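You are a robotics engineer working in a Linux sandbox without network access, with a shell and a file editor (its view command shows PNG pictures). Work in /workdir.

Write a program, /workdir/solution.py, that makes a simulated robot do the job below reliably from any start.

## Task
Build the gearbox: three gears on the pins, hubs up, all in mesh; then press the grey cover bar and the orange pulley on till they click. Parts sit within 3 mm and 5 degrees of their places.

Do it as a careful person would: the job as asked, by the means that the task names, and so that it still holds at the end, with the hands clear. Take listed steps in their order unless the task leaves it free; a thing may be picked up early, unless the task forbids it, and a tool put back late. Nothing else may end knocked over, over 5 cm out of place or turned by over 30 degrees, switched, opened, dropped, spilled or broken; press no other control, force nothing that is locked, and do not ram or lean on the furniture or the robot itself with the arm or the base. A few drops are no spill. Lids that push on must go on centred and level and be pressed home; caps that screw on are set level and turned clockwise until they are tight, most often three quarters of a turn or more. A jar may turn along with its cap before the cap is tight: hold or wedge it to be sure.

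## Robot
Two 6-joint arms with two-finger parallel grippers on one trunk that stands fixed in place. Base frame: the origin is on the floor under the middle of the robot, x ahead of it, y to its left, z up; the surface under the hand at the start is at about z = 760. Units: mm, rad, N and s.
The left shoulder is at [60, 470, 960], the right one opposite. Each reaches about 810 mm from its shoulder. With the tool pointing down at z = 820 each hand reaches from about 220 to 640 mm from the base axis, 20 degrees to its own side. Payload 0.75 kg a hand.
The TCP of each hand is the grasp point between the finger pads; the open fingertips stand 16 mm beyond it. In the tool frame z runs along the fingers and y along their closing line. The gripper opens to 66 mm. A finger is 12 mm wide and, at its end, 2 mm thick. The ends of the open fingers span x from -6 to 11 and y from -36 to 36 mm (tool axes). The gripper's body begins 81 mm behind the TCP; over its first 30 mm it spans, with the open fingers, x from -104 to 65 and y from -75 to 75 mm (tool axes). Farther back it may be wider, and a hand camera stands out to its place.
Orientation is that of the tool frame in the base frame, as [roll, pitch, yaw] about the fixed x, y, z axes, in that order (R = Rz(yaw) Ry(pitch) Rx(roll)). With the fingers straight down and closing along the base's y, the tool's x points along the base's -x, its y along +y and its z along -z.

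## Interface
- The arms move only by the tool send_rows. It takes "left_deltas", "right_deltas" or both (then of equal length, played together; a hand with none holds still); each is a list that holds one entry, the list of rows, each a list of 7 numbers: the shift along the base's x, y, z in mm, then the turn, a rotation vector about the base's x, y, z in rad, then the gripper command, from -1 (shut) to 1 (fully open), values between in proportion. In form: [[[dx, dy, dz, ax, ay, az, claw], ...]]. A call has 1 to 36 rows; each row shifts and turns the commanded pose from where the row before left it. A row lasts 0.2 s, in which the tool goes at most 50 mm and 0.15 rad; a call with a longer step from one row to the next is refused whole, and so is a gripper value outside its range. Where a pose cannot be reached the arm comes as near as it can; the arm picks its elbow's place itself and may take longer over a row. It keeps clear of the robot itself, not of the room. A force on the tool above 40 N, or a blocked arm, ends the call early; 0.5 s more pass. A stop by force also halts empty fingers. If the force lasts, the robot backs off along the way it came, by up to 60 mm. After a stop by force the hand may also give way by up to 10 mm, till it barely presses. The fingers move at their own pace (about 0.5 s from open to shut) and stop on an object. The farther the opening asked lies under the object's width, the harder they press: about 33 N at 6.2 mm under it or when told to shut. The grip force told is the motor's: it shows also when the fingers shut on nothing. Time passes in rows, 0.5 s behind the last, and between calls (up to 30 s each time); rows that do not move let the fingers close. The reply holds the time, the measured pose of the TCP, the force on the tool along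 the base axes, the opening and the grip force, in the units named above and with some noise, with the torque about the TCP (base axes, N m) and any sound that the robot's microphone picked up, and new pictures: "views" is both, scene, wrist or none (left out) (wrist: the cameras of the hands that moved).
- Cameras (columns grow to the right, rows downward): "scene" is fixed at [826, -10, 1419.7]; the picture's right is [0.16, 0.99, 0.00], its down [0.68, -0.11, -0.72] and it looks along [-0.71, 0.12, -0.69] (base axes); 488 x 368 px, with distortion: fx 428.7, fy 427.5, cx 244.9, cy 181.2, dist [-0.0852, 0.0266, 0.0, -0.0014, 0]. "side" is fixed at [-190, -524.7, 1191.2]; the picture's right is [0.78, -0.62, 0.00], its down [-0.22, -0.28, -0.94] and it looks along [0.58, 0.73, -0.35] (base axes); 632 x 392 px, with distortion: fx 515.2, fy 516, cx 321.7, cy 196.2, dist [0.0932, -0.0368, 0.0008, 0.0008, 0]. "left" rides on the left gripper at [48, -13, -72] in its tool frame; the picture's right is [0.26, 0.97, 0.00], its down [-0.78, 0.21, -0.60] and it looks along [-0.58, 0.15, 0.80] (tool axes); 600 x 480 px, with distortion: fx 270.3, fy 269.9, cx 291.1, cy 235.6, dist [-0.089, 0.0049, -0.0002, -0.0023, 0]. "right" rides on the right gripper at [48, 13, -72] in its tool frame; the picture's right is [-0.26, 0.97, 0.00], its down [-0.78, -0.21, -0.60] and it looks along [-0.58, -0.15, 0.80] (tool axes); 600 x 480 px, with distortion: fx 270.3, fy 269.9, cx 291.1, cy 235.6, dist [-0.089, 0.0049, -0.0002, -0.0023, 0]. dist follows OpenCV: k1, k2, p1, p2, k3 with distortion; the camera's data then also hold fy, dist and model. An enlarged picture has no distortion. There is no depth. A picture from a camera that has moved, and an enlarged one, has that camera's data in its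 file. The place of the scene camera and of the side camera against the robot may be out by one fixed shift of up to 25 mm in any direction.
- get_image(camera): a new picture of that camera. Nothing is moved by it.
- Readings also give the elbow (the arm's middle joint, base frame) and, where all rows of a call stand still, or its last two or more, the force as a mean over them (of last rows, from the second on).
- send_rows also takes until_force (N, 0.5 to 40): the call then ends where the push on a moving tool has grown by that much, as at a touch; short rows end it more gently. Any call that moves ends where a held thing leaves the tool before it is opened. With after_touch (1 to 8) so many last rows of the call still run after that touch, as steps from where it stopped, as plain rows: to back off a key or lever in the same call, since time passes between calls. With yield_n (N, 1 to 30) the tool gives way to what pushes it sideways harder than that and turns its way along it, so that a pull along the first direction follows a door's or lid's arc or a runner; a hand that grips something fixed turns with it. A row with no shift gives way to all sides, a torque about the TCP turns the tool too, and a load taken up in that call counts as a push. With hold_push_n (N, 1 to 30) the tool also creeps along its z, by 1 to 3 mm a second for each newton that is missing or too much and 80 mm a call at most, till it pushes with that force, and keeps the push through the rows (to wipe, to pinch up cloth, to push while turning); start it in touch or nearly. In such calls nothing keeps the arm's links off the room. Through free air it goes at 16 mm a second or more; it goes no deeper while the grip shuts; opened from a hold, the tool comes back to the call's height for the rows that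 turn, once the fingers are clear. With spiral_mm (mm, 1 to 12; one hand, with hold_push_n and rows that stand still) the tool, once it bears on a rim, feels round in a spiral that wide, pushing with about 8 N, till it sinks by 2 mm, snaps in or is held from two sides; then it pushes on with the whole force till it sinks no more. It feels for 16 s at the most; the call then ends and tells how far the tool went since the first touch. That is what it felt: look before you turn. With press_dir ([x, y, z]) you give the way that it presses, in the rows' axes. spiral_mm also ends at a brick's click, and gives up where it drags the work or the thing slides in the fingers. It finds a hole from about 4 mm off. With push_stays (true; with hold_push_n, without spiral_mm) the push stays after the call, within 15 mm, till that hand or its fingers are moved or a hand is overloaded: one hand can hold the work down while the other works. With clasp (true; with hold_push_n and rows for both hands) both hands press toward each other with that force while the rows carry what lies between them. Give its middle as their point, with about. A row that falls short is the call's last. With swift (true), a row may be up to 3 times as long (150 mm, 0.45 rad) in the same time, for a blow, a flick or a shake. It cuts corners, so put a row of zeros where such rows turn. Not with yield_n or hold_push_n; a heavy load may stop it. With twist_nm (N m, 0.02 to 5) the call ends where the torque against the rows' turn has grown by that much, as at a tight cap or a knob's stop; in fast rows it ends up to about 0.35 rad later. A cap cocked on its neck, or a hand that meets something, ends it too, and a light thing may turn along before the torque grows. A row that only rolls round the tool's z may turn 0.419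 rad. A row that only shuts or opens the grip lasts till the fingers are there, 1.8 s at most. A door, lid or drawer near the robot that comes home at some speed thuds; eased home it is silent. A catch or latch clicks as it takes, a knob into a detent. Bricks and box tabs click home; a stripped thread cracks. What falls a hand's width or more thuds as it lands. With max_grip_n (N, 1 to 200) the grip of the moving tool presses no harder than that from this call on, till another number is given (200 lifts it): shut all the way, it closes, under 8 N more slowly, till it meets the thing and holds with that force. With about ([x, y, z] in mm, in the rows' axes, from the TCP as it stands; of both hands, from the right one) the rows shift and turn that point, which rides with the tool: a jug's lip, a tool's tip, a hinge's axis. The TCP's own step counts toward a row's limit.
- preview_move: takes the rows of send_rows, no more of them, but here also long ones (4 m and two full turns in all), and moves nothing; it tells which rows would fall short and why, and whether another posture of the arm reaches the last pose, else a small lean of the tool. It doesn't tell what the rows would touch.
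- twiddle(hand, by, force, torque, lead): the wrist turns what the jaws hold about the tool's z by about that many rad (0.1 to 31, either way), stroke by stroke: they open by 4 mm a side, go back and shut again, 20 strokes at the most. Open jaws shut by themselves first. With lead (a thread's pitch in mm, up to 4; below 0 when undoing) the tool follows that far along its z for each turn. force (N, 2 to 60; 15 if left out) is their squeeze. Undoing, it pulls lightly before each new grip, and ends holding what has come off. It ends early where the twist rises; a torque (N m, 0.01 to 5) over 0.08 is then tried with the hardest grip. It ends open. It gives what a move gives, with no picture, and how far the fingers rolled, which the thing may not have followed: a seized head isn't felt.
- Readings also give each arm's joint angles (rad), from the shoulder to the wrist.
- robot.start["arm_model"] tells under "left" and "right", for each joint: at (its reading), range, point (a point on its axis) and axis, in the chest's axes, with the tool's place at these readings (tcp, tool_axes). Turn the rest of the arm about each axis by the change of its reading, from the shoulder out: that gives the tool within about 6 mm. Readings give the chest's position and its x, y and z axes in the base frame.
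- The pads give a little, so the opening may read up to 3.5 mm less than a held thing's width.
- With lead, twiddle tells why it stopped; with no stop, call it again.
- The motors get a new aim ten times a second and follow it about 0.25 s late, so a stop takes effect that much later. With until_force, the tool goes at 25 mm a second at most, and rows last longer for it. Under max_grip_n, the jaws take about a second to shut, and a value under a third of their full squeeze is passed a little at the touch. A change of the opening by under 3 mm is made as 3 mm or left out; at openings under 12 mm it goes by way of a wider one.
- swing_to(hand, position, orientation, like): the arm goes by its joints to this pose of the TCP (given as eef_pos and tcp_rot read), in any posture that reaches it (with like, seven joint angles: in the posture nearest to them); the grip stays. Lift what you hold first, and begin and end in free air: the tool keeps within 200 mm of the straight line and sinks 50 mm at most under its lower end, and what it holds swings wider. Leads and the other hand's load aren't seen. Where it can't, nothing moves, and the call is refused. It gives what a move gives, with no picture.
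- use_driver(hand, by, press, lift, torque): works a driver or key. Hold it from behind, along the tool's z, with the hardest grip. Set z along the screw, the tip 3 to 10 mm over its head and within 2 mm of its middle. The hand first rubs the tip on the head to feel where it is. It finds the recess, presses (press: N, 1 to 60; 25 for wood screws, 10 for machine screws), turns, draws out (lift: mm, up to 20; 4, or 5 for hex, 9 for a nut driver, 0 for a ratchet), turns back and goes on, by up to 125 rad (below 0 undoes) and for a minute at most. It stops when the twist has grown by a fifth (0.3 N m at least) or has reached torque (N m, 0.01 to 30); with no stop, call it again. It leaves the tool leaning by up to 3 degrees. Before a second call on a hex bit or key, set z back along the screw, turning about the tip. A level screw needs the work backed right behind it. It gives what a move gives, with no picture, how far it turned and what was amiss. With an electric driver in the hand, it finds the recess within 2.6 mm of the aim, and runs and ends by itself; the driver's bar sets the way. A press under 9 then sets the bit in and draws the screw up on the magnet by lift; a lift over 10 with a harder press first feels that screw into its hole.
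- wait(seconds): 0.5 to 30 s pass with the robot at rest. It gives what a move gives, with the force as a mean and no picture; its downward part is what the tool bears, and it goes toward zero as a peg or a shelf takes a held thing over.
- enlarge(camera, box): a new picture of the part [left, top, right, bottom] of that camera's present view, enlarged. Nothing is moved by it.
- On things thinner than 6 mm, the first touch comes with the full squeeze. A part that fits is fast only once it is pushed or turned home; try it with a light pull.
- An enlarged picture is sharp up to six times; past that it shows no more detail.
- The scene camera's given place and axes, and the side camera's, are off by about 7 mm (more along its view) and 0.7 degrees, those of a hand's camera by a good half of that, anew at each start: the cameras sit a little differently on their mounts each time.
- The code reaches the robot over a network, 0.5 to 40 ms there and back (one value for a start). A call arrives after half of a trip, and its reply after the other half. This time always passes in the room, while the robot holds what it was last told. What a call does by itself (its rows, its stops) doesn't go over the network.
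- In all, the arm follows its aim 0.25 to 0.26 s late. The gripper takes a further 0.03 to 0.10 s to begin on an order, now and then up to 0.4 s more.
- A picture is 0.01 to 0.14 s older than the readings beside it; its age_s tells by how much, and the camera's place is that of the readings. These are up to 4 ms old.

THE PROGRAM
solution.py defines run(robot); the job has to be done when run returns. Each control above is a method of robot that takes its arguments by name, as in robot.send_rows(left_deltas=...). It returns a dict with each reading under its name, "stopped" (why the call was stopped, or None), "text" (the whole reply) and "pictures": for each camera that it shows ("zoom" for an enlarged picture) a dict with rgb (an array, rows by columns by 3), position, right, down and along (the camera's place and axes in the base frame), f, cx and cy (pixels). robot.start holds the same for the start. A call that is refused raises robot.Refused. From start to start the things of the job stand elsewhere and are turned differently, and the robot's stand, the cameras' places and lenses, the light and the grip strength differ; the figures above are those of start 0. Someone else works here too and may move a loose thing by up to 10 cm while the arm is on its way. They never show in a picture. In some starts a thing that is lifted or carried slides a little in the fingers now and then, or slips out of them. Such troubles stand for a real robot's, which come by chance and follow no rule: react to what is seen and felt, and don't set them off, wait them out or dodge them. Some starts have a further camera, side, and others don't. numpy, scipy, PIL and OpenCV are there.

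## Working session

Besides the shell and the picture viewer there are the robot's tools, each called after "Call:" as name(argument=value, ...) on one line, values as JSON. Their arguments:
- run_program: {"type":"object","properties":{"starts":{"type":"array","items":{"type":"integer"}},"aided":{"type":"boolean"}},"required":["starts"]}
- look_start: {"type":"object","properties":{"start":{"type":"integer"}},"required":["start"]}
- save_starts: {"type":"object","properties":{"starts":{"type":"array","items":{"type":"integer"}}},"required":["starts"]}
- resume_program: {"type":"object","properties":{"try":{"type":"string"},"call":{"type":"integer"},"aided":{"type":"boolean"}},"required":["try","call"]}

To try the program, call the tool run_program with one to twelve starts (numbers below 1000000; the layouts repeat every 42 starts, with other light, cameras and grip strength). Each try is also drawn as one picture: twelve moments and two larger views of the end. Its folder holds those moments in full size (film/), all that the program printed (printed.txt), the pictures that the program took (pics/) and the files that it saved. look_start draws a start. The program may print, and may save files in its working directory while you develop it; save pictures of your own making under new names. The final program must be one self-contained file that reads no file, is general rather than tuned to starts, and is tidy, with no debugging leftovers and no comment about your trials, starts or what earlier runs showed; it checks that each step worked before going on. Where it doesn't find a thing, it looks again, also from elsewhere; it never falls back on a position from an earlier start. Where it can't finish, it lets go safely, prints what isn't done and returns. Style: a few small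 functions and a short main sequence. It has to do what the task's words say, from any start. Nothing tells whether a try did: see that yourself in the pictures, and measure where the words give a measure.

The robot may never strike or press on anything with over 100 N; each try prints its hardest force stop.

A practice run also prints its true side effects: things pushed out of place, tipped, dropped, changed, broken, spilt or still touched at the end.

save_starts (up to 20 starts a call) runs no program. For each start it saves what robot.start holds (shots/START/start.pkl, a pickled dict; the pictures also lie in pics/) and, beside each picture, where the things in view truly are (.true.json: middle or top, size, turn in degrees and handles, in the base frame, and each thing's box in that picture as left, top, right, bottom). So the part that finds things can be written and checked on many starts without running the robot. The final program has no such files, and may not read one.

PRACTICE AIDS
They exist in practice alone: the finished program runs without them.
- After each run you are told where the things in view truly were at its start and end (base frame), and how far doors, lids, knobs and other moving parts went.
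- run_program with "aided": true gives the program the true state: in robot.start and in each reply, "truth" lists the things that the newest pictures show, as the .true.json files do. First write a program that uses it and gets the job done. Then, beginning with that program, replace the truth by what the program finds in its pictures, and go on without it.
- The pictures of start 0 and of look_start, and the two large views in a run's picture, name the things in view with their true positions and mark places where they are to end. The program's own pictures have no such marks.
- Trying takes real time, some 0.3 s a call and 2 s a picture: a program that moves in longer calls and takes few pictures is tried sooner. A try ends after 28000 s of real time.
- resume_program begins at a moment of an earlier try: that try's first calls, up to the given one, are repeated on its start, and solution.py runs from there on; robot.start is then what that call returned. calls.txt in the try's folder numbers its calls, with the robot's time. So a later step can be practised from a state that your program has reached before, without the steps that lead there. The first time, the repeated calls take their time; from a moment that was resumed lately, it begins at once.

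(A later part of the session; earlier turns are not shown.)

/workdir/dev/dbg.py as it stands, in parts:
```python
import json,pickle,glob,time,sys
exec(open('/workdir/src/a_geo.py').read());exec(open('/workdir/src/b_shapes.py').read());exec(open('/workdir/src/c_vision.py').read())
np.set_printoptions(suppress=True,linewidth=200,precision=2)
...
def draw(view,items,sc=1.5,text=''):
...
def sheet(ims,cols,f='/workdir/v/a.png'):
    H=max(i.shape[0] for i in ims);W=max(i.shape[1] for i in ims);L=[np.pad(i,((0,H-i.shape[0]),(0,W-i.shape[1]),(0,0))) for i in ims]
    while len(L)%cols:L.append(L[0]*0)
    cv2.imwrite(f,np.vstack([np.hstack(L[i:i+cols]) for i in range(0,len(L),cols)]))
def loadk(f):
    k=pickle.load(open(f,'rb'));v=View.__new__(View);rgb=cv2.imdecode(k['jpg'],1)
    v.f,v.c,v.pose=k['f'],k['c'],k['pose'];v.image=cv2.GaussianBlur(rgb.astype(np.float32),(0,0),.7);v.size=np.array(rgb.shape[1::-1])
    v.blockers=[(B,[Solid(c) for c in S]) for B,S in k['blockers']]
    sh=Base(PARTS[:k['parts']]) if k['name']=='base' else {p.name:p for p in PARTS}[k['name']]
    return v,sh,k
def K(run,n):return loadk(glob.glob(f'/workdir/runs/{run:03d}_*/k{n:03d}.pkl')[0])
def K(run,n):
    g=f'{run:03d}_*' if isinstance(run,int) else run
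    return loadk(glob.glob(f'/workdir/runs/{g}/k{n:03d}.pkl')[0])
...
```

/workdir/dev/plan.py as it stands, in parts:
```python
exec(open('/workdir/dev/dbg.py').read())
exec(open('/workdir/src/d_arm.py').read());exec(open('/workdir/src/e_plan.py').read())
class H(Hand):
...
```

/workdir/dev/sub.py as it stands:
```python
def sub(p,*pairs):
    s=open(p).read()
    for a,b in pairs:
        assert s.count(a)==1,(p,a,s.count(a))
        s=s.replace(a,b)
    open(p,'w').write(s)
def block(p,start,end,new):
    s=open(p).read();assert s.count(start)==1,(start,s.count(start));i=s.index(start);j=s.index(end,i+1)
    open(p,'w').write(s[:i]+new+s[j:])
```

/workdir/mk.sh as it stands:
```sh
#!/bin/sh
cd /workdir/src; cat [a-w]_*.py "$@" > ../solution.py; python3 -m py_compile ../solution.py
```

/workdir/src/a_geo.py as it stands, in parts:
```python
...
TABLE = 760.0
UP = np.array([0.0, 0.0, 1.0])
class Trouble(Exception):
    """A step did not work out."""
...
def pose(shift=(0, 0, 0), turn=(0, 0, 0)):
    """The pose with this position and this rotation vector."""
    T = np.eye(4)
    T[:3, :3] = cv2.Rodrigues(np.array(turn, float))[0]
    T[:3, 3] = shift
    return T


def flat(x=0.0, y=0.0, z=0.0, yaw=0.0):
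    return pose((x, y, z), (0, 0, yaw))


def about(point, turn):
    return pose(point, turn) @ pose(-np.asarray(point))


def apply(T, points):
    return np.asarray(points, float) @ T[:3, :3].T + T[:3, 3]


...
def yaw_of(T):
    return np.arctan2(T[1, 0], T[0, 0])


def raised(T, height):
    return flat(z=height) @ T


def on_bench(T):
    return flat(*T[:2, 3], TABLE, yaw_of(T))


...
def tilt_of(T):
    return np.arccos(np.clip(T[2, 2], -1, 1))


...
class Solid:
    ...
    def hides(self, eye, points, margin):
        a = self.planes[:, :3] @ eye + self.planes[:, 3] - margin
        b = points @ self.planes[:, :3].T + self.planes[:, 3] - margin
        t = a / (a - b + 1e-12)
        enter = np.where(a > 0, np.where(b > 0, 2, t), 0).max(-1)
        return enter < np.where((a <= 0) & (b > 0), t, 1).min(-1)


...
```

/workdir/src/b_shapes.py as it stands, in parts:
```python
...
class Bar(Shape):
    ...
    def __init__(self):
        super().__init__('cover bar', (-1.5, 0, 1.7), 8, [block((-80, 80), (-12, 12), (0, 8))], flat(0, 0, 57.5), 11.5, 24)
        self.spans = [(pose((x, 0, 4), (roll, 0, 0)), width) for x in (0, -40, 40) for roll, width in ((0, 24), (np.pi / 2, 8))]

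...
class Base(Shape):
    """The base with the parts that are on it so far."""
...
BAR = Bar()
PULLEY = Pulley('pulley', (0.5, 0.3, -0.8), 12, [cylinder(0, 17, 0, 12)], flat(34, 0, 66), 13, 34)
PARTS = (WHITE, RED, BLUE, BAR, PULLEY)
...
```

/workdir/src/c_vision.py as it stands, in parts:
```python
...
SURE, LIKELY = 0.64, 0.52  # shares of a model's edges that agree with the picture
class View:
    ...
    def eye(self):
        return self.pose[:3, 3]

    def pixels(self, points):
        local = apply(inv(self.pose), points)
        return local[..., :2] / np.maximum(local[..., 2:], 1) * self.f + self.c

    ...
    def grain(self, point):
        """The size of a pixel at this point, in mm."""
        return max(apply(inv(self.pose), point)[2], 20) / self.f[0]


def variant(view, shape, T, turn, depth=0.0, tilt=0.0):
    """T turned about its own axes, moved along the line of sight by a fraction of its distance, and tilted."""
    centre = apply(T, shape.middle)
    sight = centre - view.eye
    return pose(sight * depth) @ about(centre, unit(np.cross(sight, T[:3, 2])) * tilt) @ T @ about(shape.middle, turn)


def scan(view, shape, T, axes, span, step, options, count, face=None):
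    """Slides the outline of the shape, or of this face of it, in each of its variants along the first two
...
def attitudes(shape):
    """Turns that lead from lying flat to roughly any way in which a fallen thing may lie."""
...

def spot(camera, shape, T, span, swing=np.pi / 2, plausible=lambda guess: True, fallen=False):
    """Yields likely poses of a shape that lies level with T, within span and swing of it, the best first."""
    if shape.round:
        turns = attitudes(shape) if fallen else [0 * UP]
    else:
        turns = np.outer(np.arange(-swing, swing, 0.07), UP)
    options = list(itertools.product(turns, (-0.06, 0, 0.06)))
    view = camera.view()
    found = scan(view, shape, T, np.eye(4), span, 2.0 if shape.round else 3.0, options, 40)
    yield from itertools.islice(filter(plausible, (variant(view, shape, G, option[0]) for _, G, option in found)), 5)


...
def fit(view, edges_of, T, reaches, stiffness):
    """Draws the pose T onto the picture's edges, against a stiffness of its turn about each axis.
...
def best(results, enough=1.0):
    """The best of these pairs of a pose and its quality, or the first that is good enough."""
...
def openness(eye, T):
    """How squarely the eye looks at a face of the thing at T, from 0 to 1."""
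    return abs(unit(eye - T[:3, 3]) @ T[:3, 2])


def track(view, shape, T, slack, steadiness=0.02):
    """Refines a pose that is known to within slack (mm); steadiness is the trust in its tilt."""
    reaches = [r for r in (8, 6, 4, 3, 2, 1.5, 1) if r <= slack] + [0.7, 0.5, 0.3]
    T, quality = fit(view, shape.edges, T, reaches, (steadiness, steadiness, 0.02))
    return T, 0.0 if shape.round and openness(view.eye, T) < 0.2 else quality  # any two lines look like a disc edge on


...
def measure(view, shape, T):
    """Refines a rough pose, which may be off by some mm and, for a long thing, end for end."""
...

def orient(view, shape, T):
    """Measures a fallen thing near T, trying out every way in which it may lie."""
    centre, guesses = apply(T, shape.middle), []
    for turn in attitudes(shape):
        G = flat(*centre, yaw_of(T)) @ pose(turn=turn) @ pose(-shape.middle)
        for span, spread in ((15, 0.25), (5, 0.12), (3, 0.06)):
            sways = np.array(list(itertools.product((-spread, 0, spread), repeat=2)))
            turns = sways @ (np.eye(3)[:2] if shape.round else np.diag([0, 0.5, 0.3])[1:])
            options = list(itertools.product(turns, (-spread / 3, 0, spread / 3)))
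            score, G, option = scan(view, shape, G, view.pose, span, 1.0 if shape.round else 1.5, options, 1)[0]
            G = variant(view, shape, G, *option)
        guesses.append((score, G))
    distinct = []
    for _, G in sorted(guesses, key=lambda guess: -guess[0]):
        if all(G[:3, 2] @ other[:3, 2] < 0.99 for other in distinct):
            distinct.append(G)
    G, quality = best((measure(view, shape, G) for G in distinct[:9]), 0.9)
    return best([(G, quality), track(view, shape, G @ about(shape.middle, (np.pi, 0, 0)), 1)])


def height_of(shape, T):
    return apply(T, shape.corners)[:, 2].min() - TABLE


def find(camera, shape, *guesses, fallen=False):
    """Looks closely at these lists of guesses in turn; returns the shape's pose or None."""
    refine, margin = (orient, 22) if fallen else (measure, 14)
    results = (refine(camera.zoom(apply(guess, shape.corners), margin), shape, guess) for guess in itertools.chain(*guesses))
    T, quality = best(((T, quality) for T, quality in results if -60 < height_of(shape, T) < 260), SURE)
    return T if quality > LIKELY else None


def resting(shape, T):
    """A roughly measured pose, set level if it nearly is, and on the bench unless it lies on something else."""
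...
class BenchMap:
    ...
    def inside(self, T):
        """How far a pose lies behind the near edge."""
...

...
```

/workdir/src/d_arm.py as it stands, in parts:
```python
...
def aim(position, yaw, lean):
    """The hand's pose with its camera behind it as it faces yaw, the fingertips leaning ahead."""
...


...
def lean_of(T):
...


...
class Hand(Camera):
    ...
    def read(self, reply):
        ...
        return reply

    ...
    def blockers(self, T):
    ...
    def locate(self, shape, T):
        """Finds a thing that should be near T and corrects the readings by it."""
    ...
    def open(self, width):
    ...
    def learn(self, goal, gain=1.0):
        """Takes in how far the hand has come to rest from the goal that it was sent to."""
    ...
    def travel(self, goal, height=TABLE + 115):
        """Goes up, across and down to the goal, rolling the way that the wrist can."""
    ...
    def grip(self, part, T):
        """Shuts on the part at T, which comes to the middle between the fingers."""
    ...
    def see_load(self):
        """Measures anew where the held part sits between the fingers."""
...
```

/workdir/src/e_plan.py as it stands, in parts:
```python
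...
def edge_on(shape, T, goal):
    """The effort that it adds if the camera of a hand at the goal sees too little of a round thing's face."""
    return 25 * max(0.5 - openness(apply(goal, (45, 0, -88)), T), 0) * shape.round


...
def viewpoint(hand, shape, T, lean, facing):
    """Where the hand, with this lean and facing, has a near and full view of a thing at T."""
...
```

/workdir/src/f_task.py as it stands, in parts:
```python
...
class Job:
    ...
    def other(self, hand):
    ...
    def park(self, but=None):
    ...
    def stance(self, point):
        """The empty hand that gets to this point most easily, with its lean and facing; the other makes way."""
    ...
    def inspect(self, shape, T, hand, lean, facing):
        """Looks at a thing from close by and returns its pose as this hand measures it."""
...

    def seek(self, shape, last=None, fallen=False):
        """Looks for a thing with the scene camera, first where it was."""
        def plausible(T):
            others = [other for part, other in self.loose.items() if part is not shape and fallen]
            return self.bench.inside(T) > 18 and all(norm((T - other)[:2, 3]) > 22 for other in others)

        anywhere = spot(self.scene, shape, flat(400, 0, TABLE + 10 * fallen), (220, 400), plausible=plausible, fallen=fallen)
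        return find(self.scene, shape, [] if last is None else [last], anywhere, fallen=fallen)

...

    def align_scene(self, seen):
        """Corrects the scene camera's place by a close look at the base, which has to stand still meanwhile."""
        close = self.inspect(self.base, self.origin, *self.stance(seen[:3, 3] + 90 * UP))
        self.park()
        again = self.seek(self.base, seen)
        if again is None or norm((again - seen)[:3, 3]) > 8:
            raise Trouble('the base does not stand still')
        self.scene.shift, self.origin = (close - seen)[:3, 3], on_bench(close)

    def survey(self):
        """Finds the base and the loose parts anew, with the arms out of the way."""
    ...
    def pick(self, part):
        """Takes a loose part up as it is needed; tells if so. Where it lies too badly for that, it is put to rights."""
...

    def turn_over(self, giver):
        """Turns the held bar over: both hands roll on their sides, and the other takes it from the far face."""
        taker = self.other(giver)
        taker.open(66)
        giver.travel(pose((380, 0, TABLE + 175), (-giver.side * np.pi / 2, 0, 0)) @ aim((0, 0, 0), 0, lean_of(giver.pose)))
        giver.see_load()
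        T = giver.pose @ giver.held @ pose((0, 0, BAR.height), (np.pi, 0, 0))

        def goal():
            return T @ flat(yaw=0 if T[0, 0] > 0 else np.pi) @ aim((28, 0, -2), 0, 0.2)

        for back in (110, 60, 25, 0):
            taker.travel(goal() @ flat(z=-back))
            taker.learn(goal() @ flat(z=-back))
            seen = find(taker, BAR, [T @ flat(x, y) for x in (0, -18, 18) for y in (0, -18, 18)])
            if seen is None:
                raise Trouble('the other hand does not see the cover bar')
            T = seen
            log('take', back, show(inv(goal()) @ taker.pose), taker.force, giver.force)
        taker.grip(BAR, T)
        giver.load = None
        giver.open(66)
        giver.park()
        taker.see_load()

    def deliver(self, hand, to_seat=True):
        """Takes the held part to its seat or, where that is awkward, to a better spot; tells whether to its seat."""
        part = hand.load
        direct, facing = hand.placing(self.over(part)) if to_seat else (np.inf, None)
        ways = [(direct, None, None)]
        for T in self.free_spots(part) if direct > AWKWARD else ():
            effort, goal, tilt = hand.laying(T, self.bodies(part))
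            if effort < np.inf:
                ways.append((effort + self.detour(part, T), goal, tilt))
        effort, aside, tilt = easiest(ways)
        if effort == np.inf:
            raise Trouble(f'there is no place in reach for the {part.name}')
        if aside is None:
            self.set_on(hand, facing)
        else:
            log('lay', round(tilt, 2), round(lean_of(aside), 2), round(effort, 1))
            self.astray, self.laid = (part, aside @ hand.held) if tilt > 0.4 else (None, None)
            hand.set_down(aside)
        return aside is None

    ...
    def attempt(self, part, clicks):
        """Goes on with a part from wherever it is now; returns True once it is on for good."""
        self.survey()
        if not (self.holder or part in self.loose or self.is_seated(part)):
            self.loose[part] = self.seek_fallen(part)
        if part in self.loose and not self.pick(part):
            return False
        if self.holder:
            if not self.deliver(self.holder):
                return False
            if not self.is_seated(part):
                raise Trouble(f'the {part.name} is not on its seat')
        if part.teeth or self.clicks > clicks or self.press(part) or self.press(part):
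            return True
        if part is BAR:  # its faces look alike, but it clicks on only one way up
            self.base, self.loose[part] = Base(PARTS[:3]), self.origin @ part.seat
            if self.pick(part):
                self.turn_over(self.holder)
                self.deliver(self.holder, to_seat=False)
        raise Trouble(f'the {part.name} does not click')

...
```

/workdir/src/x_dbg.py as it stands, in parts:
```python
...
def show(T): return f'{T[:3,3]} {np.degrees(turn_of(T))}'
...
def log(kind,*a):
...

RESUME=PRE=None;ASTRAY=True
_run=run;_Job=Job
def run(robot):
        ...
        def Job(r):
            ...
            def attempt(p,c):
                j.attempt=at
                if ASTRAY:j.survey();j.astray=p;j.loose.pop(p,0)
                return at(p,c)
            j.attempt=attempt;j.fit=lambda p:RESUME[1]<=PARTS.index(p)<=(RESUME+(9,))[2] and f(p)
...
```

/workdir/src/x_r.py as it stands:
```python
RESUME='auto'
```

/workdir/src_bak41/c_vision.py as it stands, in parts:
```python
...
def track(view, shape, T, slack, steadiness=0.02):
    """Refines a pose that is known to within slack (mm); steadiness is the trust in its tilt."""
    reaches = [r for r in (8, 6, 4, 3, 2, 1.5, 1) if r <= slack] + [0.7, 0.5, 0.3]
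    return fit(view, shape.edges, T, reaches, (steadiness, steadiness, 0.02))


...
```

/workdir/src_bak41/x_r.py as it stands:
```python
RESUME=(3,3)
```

```bash
cd /workdir && ls -la --time-style=full-iso runs/04[3-9]_*/log.txt runs/050*/log.txt | awk '{print $7,$9}'; python3 - <<'E'
exec(open('dev/dbg.py').read())
for run,a,b in (('048_start6',62,115),('048_start6',1664,1725),('049_start4',68,121)):
    print(run,[(n,K(run,n)[2]['name'][0],round(K(run,n)[2]['q'],2)) for n in range(a,b) if K(run,n)[2]['q']>.45])
E
ls runs/048_start6/pics | head -70 | tr '\n' ' '; sed -n 44,56p runs/048_start6/calls.txt | cut -c1-150
```

```text
00:19:54.109139786 runs/043_start16/log.txt
00:30:11.966490259 runs/044_start16/log.txt
00:52:15.187447199 runs/045_start7/log.txt
01:06:19.975392205 runs/046_start13/log.txt
01:17:15.296912485 runs/047_start6/log.txt
01:41:51.393248578 runs/048_start6/log.txt
02:13:35.013318154 runs/049_start4/log.txt
02:25:27.893344209 runs/050_start5/log.txt
048_start6 [(63, 'b', np.float64(0.79)), (109, 'b', np.float64(0.78))]
048_start6 [(1664, 'b', np.float64(0.77)), (1665, 'c', np.float64(0.98)), (1669, 'p', np.float64(0.52)), (1671, 'b', np.float64(0.78)), (1717, 'b', np.float64(0.8))]
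049_start4 [(69, 'b', np.float64(0.78)), (87, 'c', np.float64(0.62)), (92, 'c', np.float64(0.62)), (115, 'c', np.float64(0.66)), (116, 'c', np.float64(0.72)), (117, 'c', np.float64(0.63)), (118, 'c', np.float64(0.7)), (119, 'c', np.float64(0.78)), (120, 'c', np.float64(0.8))]
303_scene.json 303_scene.png 304_left.json 304_left.png 305_right.json 305_right.png 306_left.json 306_left.png 307_right.json 307_right.png 308_scene.json 308_scene.png 310_left.json 310_left.png 312_right.json 312_right.png 314_right.json 314_right.png 316_right.json 316_right.png 318_scene.json 318_scene.png 319_scene.json 319_scene.png 320_zoom.json 320_zoom.png 323_zoom.json 323_zoom.png 324_left.json 324_left.png 325_zoom.json 325_zoom.png 327_zoom.json 327_zoom.png 328_scene.json 328_scene.png 329_zoom.json 329_zoom.png 330_scene.json 330_scene.png 331_zoom.json 331_zoom.png 332_scene.json 332_scene.png 333_zoom.json 333_zoom.png 334_zoom.json 334_zoom.png 335_zoom.json 335_zoom.png 336_zoom.json 336_zoom.png 337_zoom.json 337_zoom.png 338_scene.json 338_scene.png 339_zoom.json 339_zoom.png 340_zoom.json 340_zoom.png 341_scene.json 341_scene.png 342_zoom.json 342_zoom.png 343_zoom.json 343_zoom.png 344_zoom.json 344_zoom.png 345_zoom.json 345_zoom.png 44 60.4 s enlarge
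45 65.9 s send_rows
46 65.9 s enlarge
47 71.3 s send_rows
48 71.3 s enlarge
49 72.4 s send_rows
50 73.8 s send_rows
51 73.8 s enlarge
52 81.8 s send_rows
53 84.7 s send_rows
54 84.7 s enlarge
55 90.8 s send_rows
56 90.8 s enlarge
```

```bash
cd /workdir && python3 - <<'E'
exec(open('dev/dbg.py').read())
ims=[]
for run,n in (('048_start6',63),('048_start6',64),('048_start6',73),('048_start6',82),('048_start6',1669),('048_start6',1672),('049_start4',69),('049_start4',87),('049_start4',120)):
    im=cv2.imread(f'runs/{run}/d{n:03d}.jpg');ims.append(cv2.resize(im,None,fx=420/max(im.shape),fy=420/max(im.shape),interpolation=cv2.INTER_AREA))
sheet(ims,3)
E
top -bn1 | head -12
```

```text
top - 02:27:03 up 12:01,  0 users,  load average: 0.18, 0.13, 0.24
Tasks: 82 total, 1 running, 81 sleep, 0 d-sleep, 0 stopped, 0 zombie
%Cpu(s):  2.4 us,  2.4 sy,  0.0 ni, 95.2 id,  0.0 wa,  0.0 hi,  0.0 si,  0.0 st 
MiB Mem :   3984.7 total,   2960.9 free,    450.5 used,    836.3 buff/cache     
MiB Swap:      0.0 total,      0.0 free,      0.0 used.   3534.3 avail Mem 

  PID USER      PR  NI    VIRT    RES    SHR S  %CPU  %MEM     TIME+ COMMAND
    1 root      10 -10   66068  13952  10132 S   0.0   0.3   3:11.35 process_a+
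    2 root      20   0       0      0      0 S   0.0   0.0   0:00.01 kthreadd
    3 root      20   0       0      0      0 S   0.0   0.0   0:00.00 pool_work+
    4 root       0 -20       0      0      0 I   0.0   0.0   0:00.00 kworker/R+
    5 root       0 -20       0      0      0 I   0.0   0.0   0:00.00 kworker/R+
```

View /workdir/v/a.png

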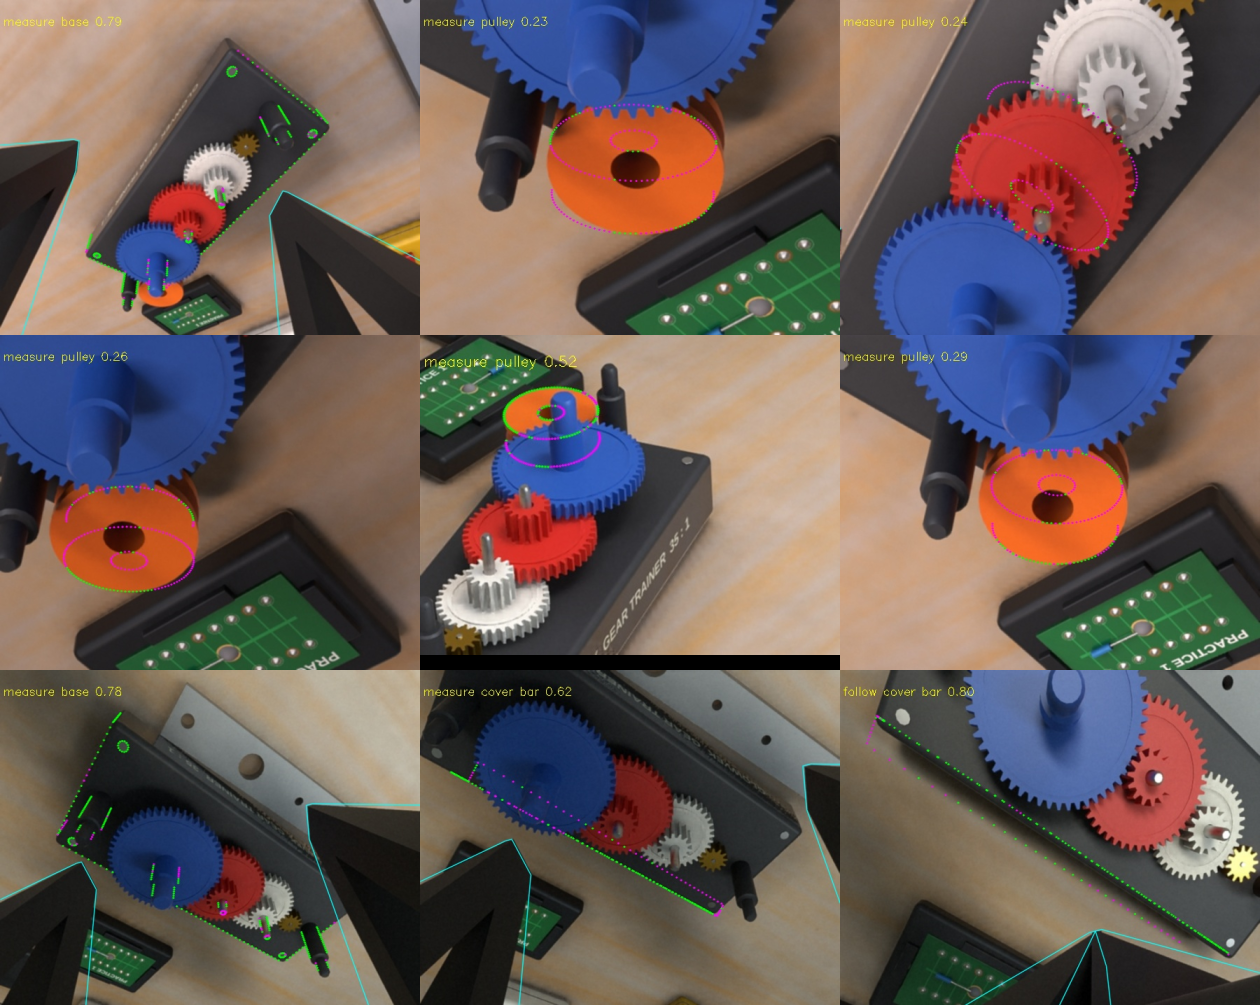

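```bash
cd /workdir && cat dev/z1.py; ls runs/042*/z*.pkl | wc -l; python3 - <<'E'
exec(open('dev/dbg.py').read())
for run,n in (('048_start6',64),('048_start6',82),('048_start6',1672)):
    v,sh,k=K(run,n)
    print(k['T0'][:3,3],v.eye)
    t=time.time();T,q=orient(v,sh,flat(*k['T0'][:3,3]));print('orient',T[:3,3],np.degrees(tilt_of(T)),q,time.time()-t)
    for r in (3,4,6,8):
        t=time.time();R=[track(v,sh,variant(v,sh,flat(*k['T0'][:3,3]),turn),r) for turn in attitudes(sh)];T,q=best(R);print(r,T[:3,3],np.degrees(tilt_of(T)),round(q,2),time.time()-t)
E
```

```text
exec(open('/workdir/dev/dbg.py').read())
ims=[];rng=np.random.default_rng(0)
for f in sorted(glob.glob('/workdir/runs/042_*/z*_zoom.pkl')):
    if len(sys.argv)>1 and not any(a in f for a in sys.argv[1:]):continue
    for kind in('zoom','hzoom0','hzoom1'):
        v,sh,k=loadk(f.replace('zoom',kind));t=k['truth']
        F=loadk(f.replace('zoom',{'zoom':'full','hzoom0':'hand0','hzoom1':'hand1'}[kind]))[0]
        class C:view=staticmethod(lambda:F)
        c=np.array(t['centre']);t0=time.time()
        if kind=='zoom':G=list(spot(C,sh,flat(400,0,770),(220,400),fallen=True))
        else:G=list(spot(C,sh,flat(*(c-sh.middle)),50,fallen=True))
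        d=[norm(F.pixels(apply(g,sh.middle))-F.pixels(c))*F.grain(c) for g in G];i=int(np.argmin(d));t1=time.time()
        g=G[i];g=pose((c[2]-g[2,3]-sh.middle[2]+rng.normal(0,6))*(g[:3,3]-F.eye)/(g[2,3]-F.eye[2]))@g
        R=orient(v,sh,g);j=int(np.argmax([r[2] for r in R]));T=R[j][1]
        rest=[r[2] for r in R if (abs(r[1][:3,2]@T[:3,2]) if not sh.teeth else r[1][:3,2]@T[:3,2])<.93]
        print(f.split('start')[1][:5],sh.name[:5],f"{kind:7} cand {i} {d[i]:3.0f} true {t['tilt']:3} got {np.degrees(tilt_of(T)):3.0f} q {R[j][2]:.2f} rank {j:2} next {max(rest+[0]):.2f} err",(apply(T,sh.middle)-c).round(),f'{t1-t0:.1f}s {time.time()-t1:.1f}s',flush=True)
        im=cv2.resize(draw(v,[(sh,T)],1),(300,250));cv2.putText(im,f"{f.split('start')[1][:5]} {t['tilt']} {np.degrees(tilt_of(T)):.0f} {R[j][2]:.2f}",(2,14),0,.5,(0,255,255),1);ims.append(im)
sheet(ims,6)
102
[432.37 -22.25 781.07] [319.07  95.82 986.04]
orient [438.68 -29.52 783.1 ] 92.46116567710821 0.3333333333333333 1.2373239994049072
3 [425.98 -14.42 790.4 ] 0.2792645999050377 0.7 0.2777693271636963
4 [425.99 -14.43 790.39] 0.2895467492144917 0.68 0.3489680290222168
6 [425.97 -14.42 790.41] 0.2926884192202638 0.7 0.4610288143157959
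8 [425.99 -14.44 790.38] 0.29651856827467693 0.7 0.587921142578125
[434.4  -23.36 780.15] [319.37  95.72 986.14]
orient [453.71 -38.81 766.56] 164.00890556122732 0.3064516129032258 1.1868367195129395
3 [426.05 -14.6  790.15] 0.16014699346994996 0.69 0.25705695152282715
4 [426.05 -14.6  790.15] 0.16287827022100426 0.69 0.31119346618652344
6 [426.06 -14.61 790.13] 0.15658779815981339 0.68 0.3941628932952881
8 [426.06 -14.61 790.13] 0.1583311853313379 0.68 0.5078532695770264
[433.5  -20.75 784.65] [332.54  77.62 967.66]
orient [439.46 -26.3  775.02] 84.2117112504329 0.2956989247311828 1.2014200687408447
3 [428.   -15.57 791.13] 0.16109605657869125 0.7 0.24146699905395508
4 [427.99 -15.57 791.14] 0.16720694720454862 0.7 0.30999231338500977
6 [427.99 -15.57 791.14] 0.16576795160662056 0.7 0.4035356044769287
8 [422.34 -11.1  799.35] 2.323096986525358 0.39 0.549612283706665
```

```bash
cd /workdir && python3 - <<'E'
exec(open('dev/sub.py').read())
block('src/c_vision.py',"def orient(view, shape, T):","def height_of",'''def overlay(view, shape, T):
    """Moves and turns the shape's outline onto the patch of its colour near T; returns the pose and its score."""
    for span, spread in ((15, 0.25), (5, 0.12), (3, 0.06)):
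        sways = np.array(list(itertools.product((-spread, 0, spread), repeat=2)))
        turns = sways @ (np.eye(3)[:2] if shape.round else np.diag([0, 0.5, 0.3])[1:])
        options = list(itertools.product(turns, (-spread / 3, 0, spread / 3)))
        score, T, option = scan(view, shape, T, view.pose, span, 1.0 if shape.round else 1.5, options, 1)[0]
        T = variant(view, shape, T, *option)
    return T, score


def orient(view, shape, T):
    """Measures a fallen thing near T, trying out every way in which it may lie. A face of it has to
    be seen, for any two straight lines look like a thing edge on."""
    starts = [flat(*apply(T, shape.middle), yaw_of(T)) @ pose(turn=turn) @ pose(-shape.middle) for turn in attitudes(shape)]
    distinct = []
    for G, _ in sorted((overlay(view, shape, G) for G in starts), key=lambda guess: -guess[1]):
        if openness(view.eye, G) > 0.15 and all(G[:3, 2] @ other[:3, 2] < 0.99 for other in distinct):
            distinct.append(G)
    results = [track(view, shape, G, 4) for G in starts if not shape.teeth]
    results += [measure(view, shape, G) for G in distinct[:9 if shape.round else 4]]
    G, quality = best([(T, 0.0)] + [(G, quality) for G, quality in results if openness(view.eye, G) > 0.25])
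    return best([(G, quality), track(view, shape, G @ about(shape.middle, (np.pi, 0, 0)), 1)]) if shape.teeth else (G, quality)


''')
sub('src/c_vision.py',("""    T, quality = fit(view, shape.edges, T, reaches, (steadiness, steadiness, 0.02))
    return T, 0.0 if shape.round and openness(view.eye, T) < 0.2 else quality  # any two lines look like a disc edge on
""","""    return fit(view, shape.edges, T, reaches, (steadiness, steadiness, 0.02))
"""))
E
cat > dev/z1.py <<'E'
exec(open('/workdir/dev/dbg.py').read())
ims=[];rng=np.random.default_rng(0)
for f in sorted(glob.glob('/workdir/runs/042_*/z*_zoom.pkl')):
    if len(sys.argv)>1 and not any(a in f for a in sys.argv[1:]):continue
    for kind in('zoom','hzoom0','hzoom1'):
        v,sh,k=loadk(f.replace('zoom',kind));t=k['truth']
        F=loadk(f.replace('zoom',{'zoom':'full','hzoom0':'hand0','hzoom1':'hand1'}[kind]))[0]
        class C:view=staticmethod(lambda:F)
        c=np.array(t['centre']);t0=time.time()
        if kind=='zoom':G=list(spot(C,sh,flat(400,0,770),(220,400),fallen=True))
        else:G=list(spot(C,sh,flat(*(c-sh.middle)),95,fallen=True))
        d=[norm(F.pixels(apply(g,sh.middle))-F.pixels(c))*F.grain(c) for g in G];i=int(np.argmin(d));t1=time.time()
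        T,q=orient(v,sh,G[i]);t2=time.time()
        j=0 if i else 1
        while j<4 and d[j]<30:j+=1
        qf=orient(F,sh,G[j])[1]
        print(f.split('start')[1][:5],sh.name[:5],f"{kind:7} cand {i} {d[i]:3.0f} true {t['tilt']:3} got {np.degrees(tilt_of(T)):3.0f} q {q:.2f} open {openness(v.eye,T):.2f} false {qf:.2f} err",(apply(T,sh.middle)-c).round(),f'{t1-t0:.1f}s {t2-t1:.1f}s',flush=True)
        im=cv2.resize(draw(v,[(sh,T)],1),(220,180));cv2.putText(im,f"{f.split('start')[1][:5]} {t['tilt']} {np.degrees(tilt_of(T)):.0f} {q:.2f}",(2,14),0,.5,(0,255,255),1);ims.append(im)
sheet(ims,6)
E
time OMP_NUM_THREADS=1 python3 dev/z1.py
```

```text
1/z00 white zoom    cand 0  10 true 134 got 134 q 0.85 open 0.78 false 0.29 err [-6.  4.  5.] 0.1s 2.7s
1/z00 white hzoom0  cand 0   0 true 134 got  46 q 0.42 open 0.59 false 0.25 err [-5.  2.  6.] 0.0s 3.1s
1/z00 white hzoom1  cand 0   4 true 134 got 134 q 0.78 open 0.46 false 0.25 err [-4. -3.  5.] 0.0s 3.1s
1/z01 red g zoom    cand 0  12 true  67 got  68 q 0.85 open 0.73 false 0.31 err [-13.   1.  -3.] 0.1s 3.1s
1/z01 red g hzoom0  cand 0  14 true  67 got  80 q 0.16 open 0.59 false 0.23 err [-3. 16.  7.] 0.0s 3.4s
1/z01 red g hzoom1  cand 3   7 true  67 got  71 q 0.11 open 0.73 false 0.19 err [ 12.   8. -26.] 0.0s 3.3s
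1/z02 pulle zoom    cand 1  12 true  90 got  89 q 0.96 open 0.49 false 0.47 err [-9.  0.  1.] 0.1s 1.5s
1/z02 pulle hzoom0  cand 0   8 true  90 got  79 q 0.19 open 0.31 false 0.08 err [ -6.   1. -35.] 0.0s 1.8s
1/z02 pulle hzoom1  cand 0  10 true  90 got  86 q 0.28 open 0.26 false 0.18 err [  5.   2. -50.] 0.0s 1.9s
2/z00 blue  zoom    cand 0   7 true  52 got  52 q 0.71 open 0.95 false 0.18 err [-7.  6. -6.] 0.2s 3.9s
2/z00 blue  hzoom0  cand 1  10 true  52 got  80 q 0.22 open 0.31 false 0.17 err [ -3.  12. -17.] 0.0s 4.2s
2/z00 blue  hzoom1  cand 1  10 true  52 got  85 q 0.14 open 0.27 false 0.20 err [  0.   1. -16.] 0.1s 4.5s
2/z01 cover zoom    cand 1 180 true 135 got   0 q 0.00 open 0.66 false 0.50 err [-242.  144.  -16.] 0.1s 1.8s
2/z01 cover hzoom0  cand 4  15 true 135 got  14 q 0.43 open 0.64 false 0.25 err [ 15.  -8. -29.] 0.2s 10.4s
2/z01 cover hzoom1  cand 4  32 true 135 got  69 q 0.38 open 0.79 false 0.38 err [25.  8.  8.] 0.2s 8.3s
2/z02 pulle zoom    cand 0  11 true  83 got  78 q 0.21 open 0.56 false 0.49 err [-168.   -7. -150.] 0.1s 1.5s
2/z02 pulle hzoom0  cand 0  13 true  83 got  84 q 0.72 open 0.28 false 0.69 err [-0. 11.  1.] 0.0s 1.7s
2/z02 pulle hzoom1  cand 0  11 true  83 got  84 q 0.26 open 0.35 false 0.27 err [ 8. -1.  8.] 0.0s 1.8s
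3/z00 pulle zoom    cand 0   2 true   6 got   6 q 0.95 open 0.61 false 0.52 err [-2. -5.  2.] 0.1s 1.5s
3/z00 pulle hzoom0  cand 0   8 true   6 got   6 q 0.93 open 0.90 false 0.30 err [-1.  8.  1.] 0.0s 1.6s
3/z00 pulle hzoom1  cand 0   8 true   6 got   6 q 0.80 open 0.92 false 0.30 err [-2.  8.  1.] 0.0s 1.7s
4/z00 pulle zoom    cand 0   4 true 163 got  16 q 0.89 open 0.69 false 0.51 err [ 3. -9.  3.] 0.1s 1.3s
4/z00 pulle hzoom0  cand 0   9 true 163 got  12 q 0.86 open 1.00 false 0.38 err [-0. -8. -0.] 0.0s 1.8s
4/z00 pulle hzoom1  cand 0   9 true 163 got  12 q 0.91 open 1.00 false 0.32 err [-2. -7.  0.] 0.0s 1.9s
5/z00 pulle zoom    cand 0   6 true  42 got  42 q 0.92 open 0.73 false 0.62 err [-3. -4. -0.] 0.1s 1.4s
5/z00 pulle hzoom0  cand 0   5 true  42 got  42 q 0.90 open 0.76 false 0.23 err [-3. -3. -0.] 0.0s 1.7s
5/z00 pulle hzoom1  cand 0   4 true  42 got  42 q 0.87 open 0.68 false 0.30 err [-3. -0.  0.] 0.0s 1.9s
6/z00 pulle zoom    cand 2   9 true 180 got  68 q 0.54 open 0.55 false 0.44 err [ 7. -6.  7.] 0.1s 1.4s
6/z00 pulle hzoom0  cand 0  10 true 180 got   1 q 0.86 open 0.89 false 0.40 err [-6.  8.  1.] 0.0s 1.7s
6/z00 pulle hzoom1  cand 0  15 true 180 got   0 q 0.71 open 0.80 false 0.37 err [-5. 14.  1.] 0.0s 1.7s
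7/z00 red g zoom    cand 0   6 true 180 got 179 q 0.74 open 0.87 false 0.33 err [-4.  6.  2.] 0.1s 2.9s
7/z00 red g hzoom0  cand 0   8 true 180 got 180 q 0.91 open 0.99 false 0.57 err [-2.  7.  6.] 0.0s 3.4s
7/z00 red g hzoom1  cand 0   8 true 180 got 179 q 0.88 open 0.98 false 0.51 err [-1.  8.  6.] 0.0s 3.6s
7/z01 blue  zoom    cand 0   8 true 128 got  51 q 0.43 open 0.34 false 0.33 err [-3. -6.  6.] 0.1s 3.1s
7/z01 blue  hzoom0  cand 0   4 true 128 got 129 q 0.86 open 0.74 false 0.21 err [-1. -6. 10.] 0.0s 3.7s
7/z01 blue  hzoom1  cand 0   7 true 128 got 129 q 0.81 open 0.50 false 0.20 err [-1. -5. 10.] 0.0s 3.5s
7/z02 cover zoom    cand 1 144 true   0 got  63 q 0.67 open 0.75 false 0.49 err [-275.  -82. -176.] 0.1s 3.1s
7/z02 cover hzoom0  cand 3  12 true   0 got   0 q 0.95 open 0.81 false 0.54 err [-3.  7.  4.] 0.1s 5.9s
7/z02 cover hzoom1  cand 0   9 true   0 got   0 q 0.96 open 0.90 false 0.49 err [-3.  8.  5.] 0.1s 5.0s
9/z00 red g zoom    cand 0   5 true 144 got 143 q 0.68 open 0.91 false 0.41 err [0. 2. 5.] 0.1s 2.6s
9/z00 red g hzoom0  cand 0   4 true 144 got 144 q 0.90 open 0.95 false 0.18 err [ 0. -1.  6.] 0.0s 3.1s
9/z00 red g hzoom1  cand 0  15 true 144 got 144 q 0.94 open 0.68 false 0.46 err [13. -6. 10.] 0.0s 3.0s
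9/z01 blue  zoom    cand 0  11 true 128 got 129 q 0.60 open 0.45 false 0.28 err [-10.   0.   6.] 0.1s 3.2s
9/z01 blue  hzoom0  cand 0   2 true 128 got 128 q 0.87 open 0.65 false 0.48 err [-4.  2.  9.] 0.0s 3.9s
9/z01 blue  hzoom1  cand 0   7 true 128 got 128 q 0.88 open 0.83 false 0.33 err [ 0.  5. 10.] 0.0s 3.6s
9/z02 cover zoom    cand 2   4 true 180 got   1 q 0.89 open 0.87 false 0.38 err [ 1.  5. -0.] 0.1s 5.0s
9/z02 cover hzoom0  cand 0   0 true 180 got   1 q 0.92 open 0.93 false 0.87 err [ 2. -0.  0.] 0.1s 5.6s
9/z02 cover hzoom1  cand 0   9 true 180 got   1 q 0.89 open 0.90 false 0.88 err [10. -2.  0.] 0.1s 7.3s
9/z03 pulle zoom    cand 0   4 true   0 got   0 q 0.92 open 0.85 false 0.63 err [ 2.  5. -1.] 0.1s 1.3s
9/z03 pulle hzoom0  cand 0   7 true   0 got   1 q 0.88 open 0.77 false 0.37 err [ 7.  3. -0.] 0.0s 1.6s
9/z03 pulle hzoom1  cand 1   5 true   0 got   1 q 0.83 open 0.69 false 0.32 err [16. 13.  5.] 0.0s 1.5s
real	5m28.040s
user	5m24.061s
sys	0m0.872s
```

```bash
cd /workdir && python3 - <<'E'
exec(open('dev/dbg.py').read())
ims=[]
f='/workdir/runs/042_start2/z01_zoom.pkl'
for kind in('zoom','hand0','hand1'):
    v,sh,k=loadk(f.replace('zoom',kind));t=k['truth'];print(t)
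    class C:view=staticmethod(lambda:v)
    c=np.array(t['centre'])
    G=list(spot(C,sh,flat(*(c-sh.middle)),95,fallen=True))
    ims.append(draw(v,[(sh,g) for g in G],.9))
v,sh,k=K('049_start4',69)
class C:view=staticmethod(lambda:v)
G=list(spot(C,BAR,raised(k['T'],40),95,fallen=True));ims.append(draw(v,[(BAR,g) for g in G],.9))
sheet(ims,2)
E
```

```text
{'name': 'cover bar', 'centre': [441.0, 0.0, 790.0], 'size': [160.0, 24.0, 8.0], 'yaw': -97.0, 'tilt': 135, 'foot_top_z': [760.0, 820.0]}
{'name': 'cover bar', 'centre': [441.0, 0.0, 790.0], 'size': [160.0, 24.0, 8.0], 'yaw': -97.0, 'tilt': 135, 'foot_top_z': [760.0, 820.0]}
{'name': 'cover bar', 'centre': [441.0, 0.0, 790.0], 'size': [160.0, 24.0, 8.0], 'yaw': -97.0, 'tilt': 135, 'foot_top_z': [760.0, 820.0]}
```

View /workdir/v/a.png

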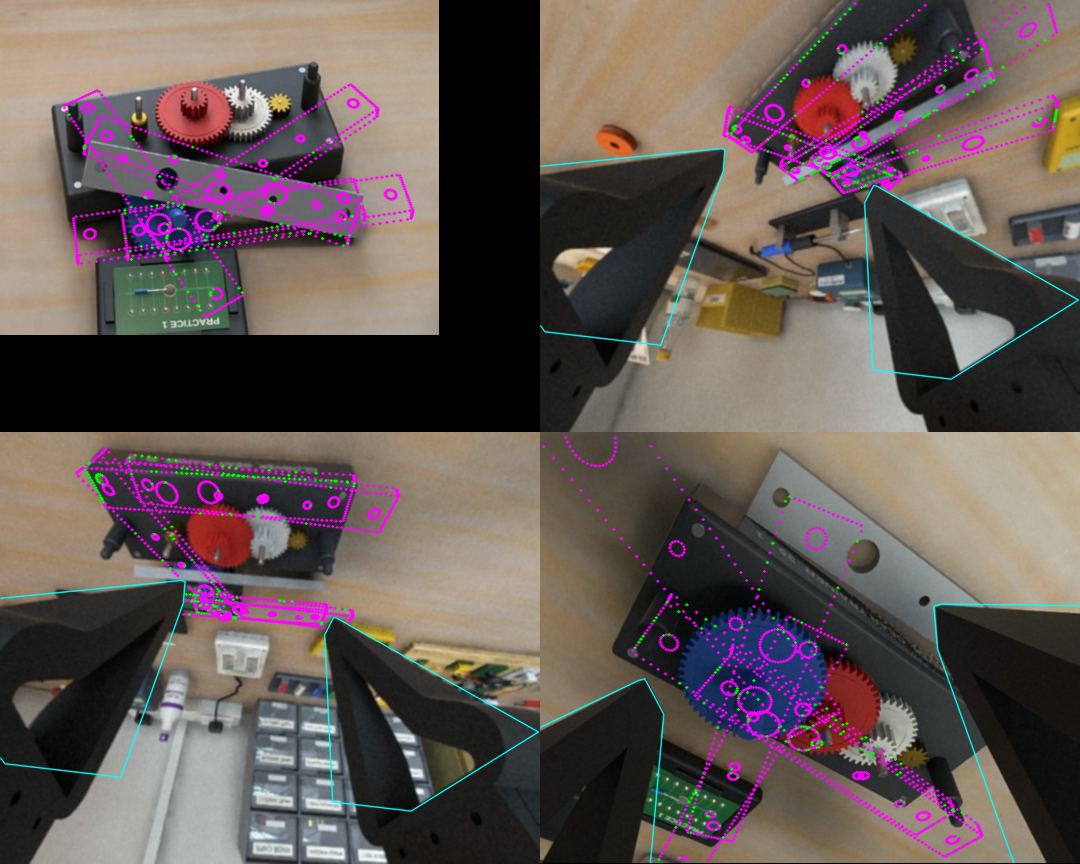

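```bash
cd /workdir && python3 - <<'E'
exec(open('dev/sub.py').read())
sub('src/c_vision.py',
("""def spot(camera, shape, T, span, swing=np.pi / 2, plausible=lambda guess: True, fallen=False):""",
 """def spot(camera, shape, T, span, swing=np.pi / 2, plausible=lambda guess: True, fallen=False, screens=()):"""),
("""    view = camera.view()
    found = scan""","""    view = camera.view()
    view.blockers += screens
    found = scan"""),
("""    refine, margin = (orient, 22) if fallen else (measure, 14)""","""    refine, margin, least = (orient, 22, SURE) if fallen else (measure, 14, LIKELY)"""),
("return T if quality > LIKELY else None","return T if quality > least else None"))
sub('src/b_shapes.py',("for x in (0, -40, 40) for roll","for x in (0, -35, 35, -68, 68) for roll"))
sub('src/e_plan.py',("""    \"\"\"The effort that it adds if the camera of a hand at the goal sees too little of a round thing's face.\"\"\"
    return 25 * max(0.5 - openness(apply(goal, (45, 0, -88)), T), 0) * shape.round
""","""    \"\"\"The effort that it adds if the camera of a hand at the goal sees too little of the thing's face.\"\"\"
    return (25 if shape.round else 6) * max(0.5 - openness(apply(goal, (45, 0, -88)), T), 0)
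"""))
block('src/f_task.py',"    def seek(self, shape, last=None","    def align_scene",'''    def spot(self, camera, shape, T, span, **manner):
        """Likely poses of a thing near T; for a part on the bench, leaving out what the base hides."""
        screened = shape in PARTS and T[2, 3] < TABLE + 20
        return spot(camera, shape, T, span, screens=[(self.origin, self.base.solids)] * screened, **manner)

    def seek(self, shape, last=None, fallen=False):
        """Looks for a thing with the scene camera, first where it was."""
        def plausible(T):
            others = [other for part, other in self.loose.items() if part is not shape and fallen]
            return self.bench.inside(T) > 18 and all(norm((T - other)[:2, 3]) > 22 for other in others)

        guesses = self.spot(self.scene, shape, flat(400, 0, TABLE), (220, 400), plausible=plausible, fallen=fallen)
        return find(self.scene, shape, [] if last is None else [last], guesses, fallen=fallen)

    def search(self, shape, first=(), fallen=False):
        """Looks for a thing with the hands' cameras: at these poses from several sides, then all over the bench."""
        places = [(T, turn) for turn in (0, 0.8, -0.8) for T in first]
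        places += [(flat(x, y, TABLE), 0) for y in (0, -160, 160, -320, 320) for x in (300, 450)]
        for T, turn in places:
            with suppress(Trouble):
                hand, lean, facing = self.stance(T[:3, 3] + 90 * UP)
                hand.travel(viewpoint(hand, shape, T, lean, facing + turn))
                if fallen and norm((T - self.origin)[:2, 3]) < 130:
                    with suppress(Trouble):
                        self.origin = hand.locate(self.base, on_bench(self.origin))
                found = find(hand, shape, self.spot(hand, shape, flat(*T[:3, 3]), 95, fallen=fallen), fallen=fallen)
                if found is not None and -25 < height_of(shape, found) < 90:
                    log('found', shape.name, show(found), show(resting(shape, found)))
                    return resting(shape, found)
        raise Trouble(f'the {shape.name} is nowhere to be seen')

    def seek_fallen(self, part):
        """Finds a part however it lies: where it was laid or where the scene camera sees it, else about the base."""
        hint, self.laid = self.laid, None
        for fallen in (False, True):
            hint = self.seek(part, fallen=fallen) if hint is None else hint
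        log('fallen', None if hint is None else show(hint))
        places = (hint, raised(self.origin, 40), on_bench(self.origin))
        return self.search(part, [T for T in places if T is not None], fallen=True)

''')
block('src/f_task.py',"    def turn_over(self, giver):","    def deliver",'''    def turn_over(self, giver):
        """Turns the held part over: both hands roll on their sides, and the other takes it from the far face."""
        part, taker = giver.load, self.other(giver)
        taker.open(66)
        giver.travel(pose((380, 0, TABLE + 185), (-giver.side * np.pi / 2, 0, 0)) @ aim((0, 0, 0), 0, lean_of(giver.pose)))
        giver.see_load()
        T = giver.pose @ giver.held @ pose(part.height * UP, (np.pi, 0, 0))

        def goal():
            if part.round:
                return T @ aim((0, 0, 0), np.arctan2(T[2, 1], T[2, 0]), 0.1)
            return T @ flat(yaw=0 if T[0, 0] > 0 else np.pi) @ aim((28, 0, -2), 0, 0.2)

        for back in (110, 60, 25, 0):
            taker.travel(goal() @ flat(z=-back))
            taker.learn(goal() @ flat(z=-back))
            T = find(taker, part, [T @ flat(x, y) for x in (0, -14, 14) for y in (0, -14, 14)])
            if T is None:
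                raise Trouble(f'the other hand does not see the {part.name}')
            log('take', back, show(inv(goal()) @ taker.pose), taker.force, giver.force)
        taker.grip(part, T)
        giver.load = None
        giver.open(66)
        giver.park()
        taker.see_load()

''')
sub('src/f_task.py',("""        if part is BAR:  # its faces look alike, but it clicks on only one way up
            self.base, self.loose[part] = Base(PARTS[:3]), self.origin @ part.seat
            if self.pick(part):
                self.turn_over(self.holder)
                self.deliver(self.holder, to_seat=False)
""","""        self.base, self.loose[part] = Base(self.base.parts[:-1]), self.origin @ part.seat
        if self.pick(part):  # its faces look alike, but it clicks on only one way up
            self.turn_over(self.holder)
            self.deliver(self.holder, to_seat=False)
"""))
E
./mk.sh x_dbg.py x_r.py; python3 - <<'E'
exec(open('/workdir/dev/dbg.py').read())
v,sh,k=K('049_start4',69)
class C:view=staticmethod(lambda:v)
G=list(spot(C,BAR,on_bench(k['T']),95,fallen=True,screens=[(k['T'],sh.solids)]));v.blockers.pop()
for g in G:
    t=time.time();T,q=orient(v,BAR,g);print(g[:3,3],T[:3,3],np.degrees(tilt_of(T)),q,time.time()-t)
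E
```

```text
[320.85 -21.95 760.  ] [322.17 -17.89 761.2 ] 0.3377237493179687 0.9225806451612903 5.087804079055786
[329.85 -72.95 760.  ] [322.99 -18.8  757.91] 4.7148064613567895 0.6818181818181818 6.893198013305664
[452.85  -9.95 760.  ] [458.44   0.05 764.8 ] 91.25854988312464 0.3023255813953488 7.389532566070557
[425.85  50.05 760.  ] [431.37  19.91 740.22] 63.94222026453059 0.4204081632653061 7.600173711776733
[467.85  17.05 760.  ] [497.21  12.73 745.66] 87.13656898152227 0.29098360655737704 7.984799385070801
```

```bash
cd /workdir && python3 - <<'E'
exec(open('dev/sub.py').read())
sub('src/f_task.py',("""                hand.travel(viewpoint(hand, shape, T, lean, facing + turn))
                if fallen and norm((T - self.origin)[:2, 3]) < 130:
                    with suppress(Trouble):
                        self.origin = hand.locate(self.base, on_bench(self.origin))
""","""                if fallen and norm((T - self.origin)[:2, 3]) < 130:
                    with suppress(Trouble):
                        self.origin = self.inspect(self.base, on_bench(self.origin), hand, lean, facing)
                hand.travel(viewpoint(hand, shape, T, lean, facing + turn))
"""))
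sub('src/x_dbg.py',("                if ASTRAY:j.survey();j.astray=p;j.loose.pop(p,0)\n","                if FLIP and p is PULLEY:j.survey();j.pick(p);j.turn_over(j.holder);j.deliver(j.holder,to_seat=False);print('flipped',_G['calls'],_G[p.name]['tilt'])\n                elif ASTRAY:j.survey();j.astray=p;j.loose.pop(p,0)\n"),("ASTRAY=True","ASTRAY=True;FLIP=False"))
E
echo "RESUME='auto';FLIP=True" > src/x_r.py; ./mk.sh x_dbg.py x_r.py; sed -n 55,60p runs/050_start5/calls.txt; tail -1 runs/050_start5/calls.txt;  tail -1 runs/042_start5/calls.txt
```

```text
55 88.3 s enlarge
56 88.4 s enlarge
57 94.0 s send_rows
58 94.0 s enlarge
59 94.0 s enlarge
60 96.3 s send_rows
382 650.3 s send_rows
272 479.2 s send_rows
```

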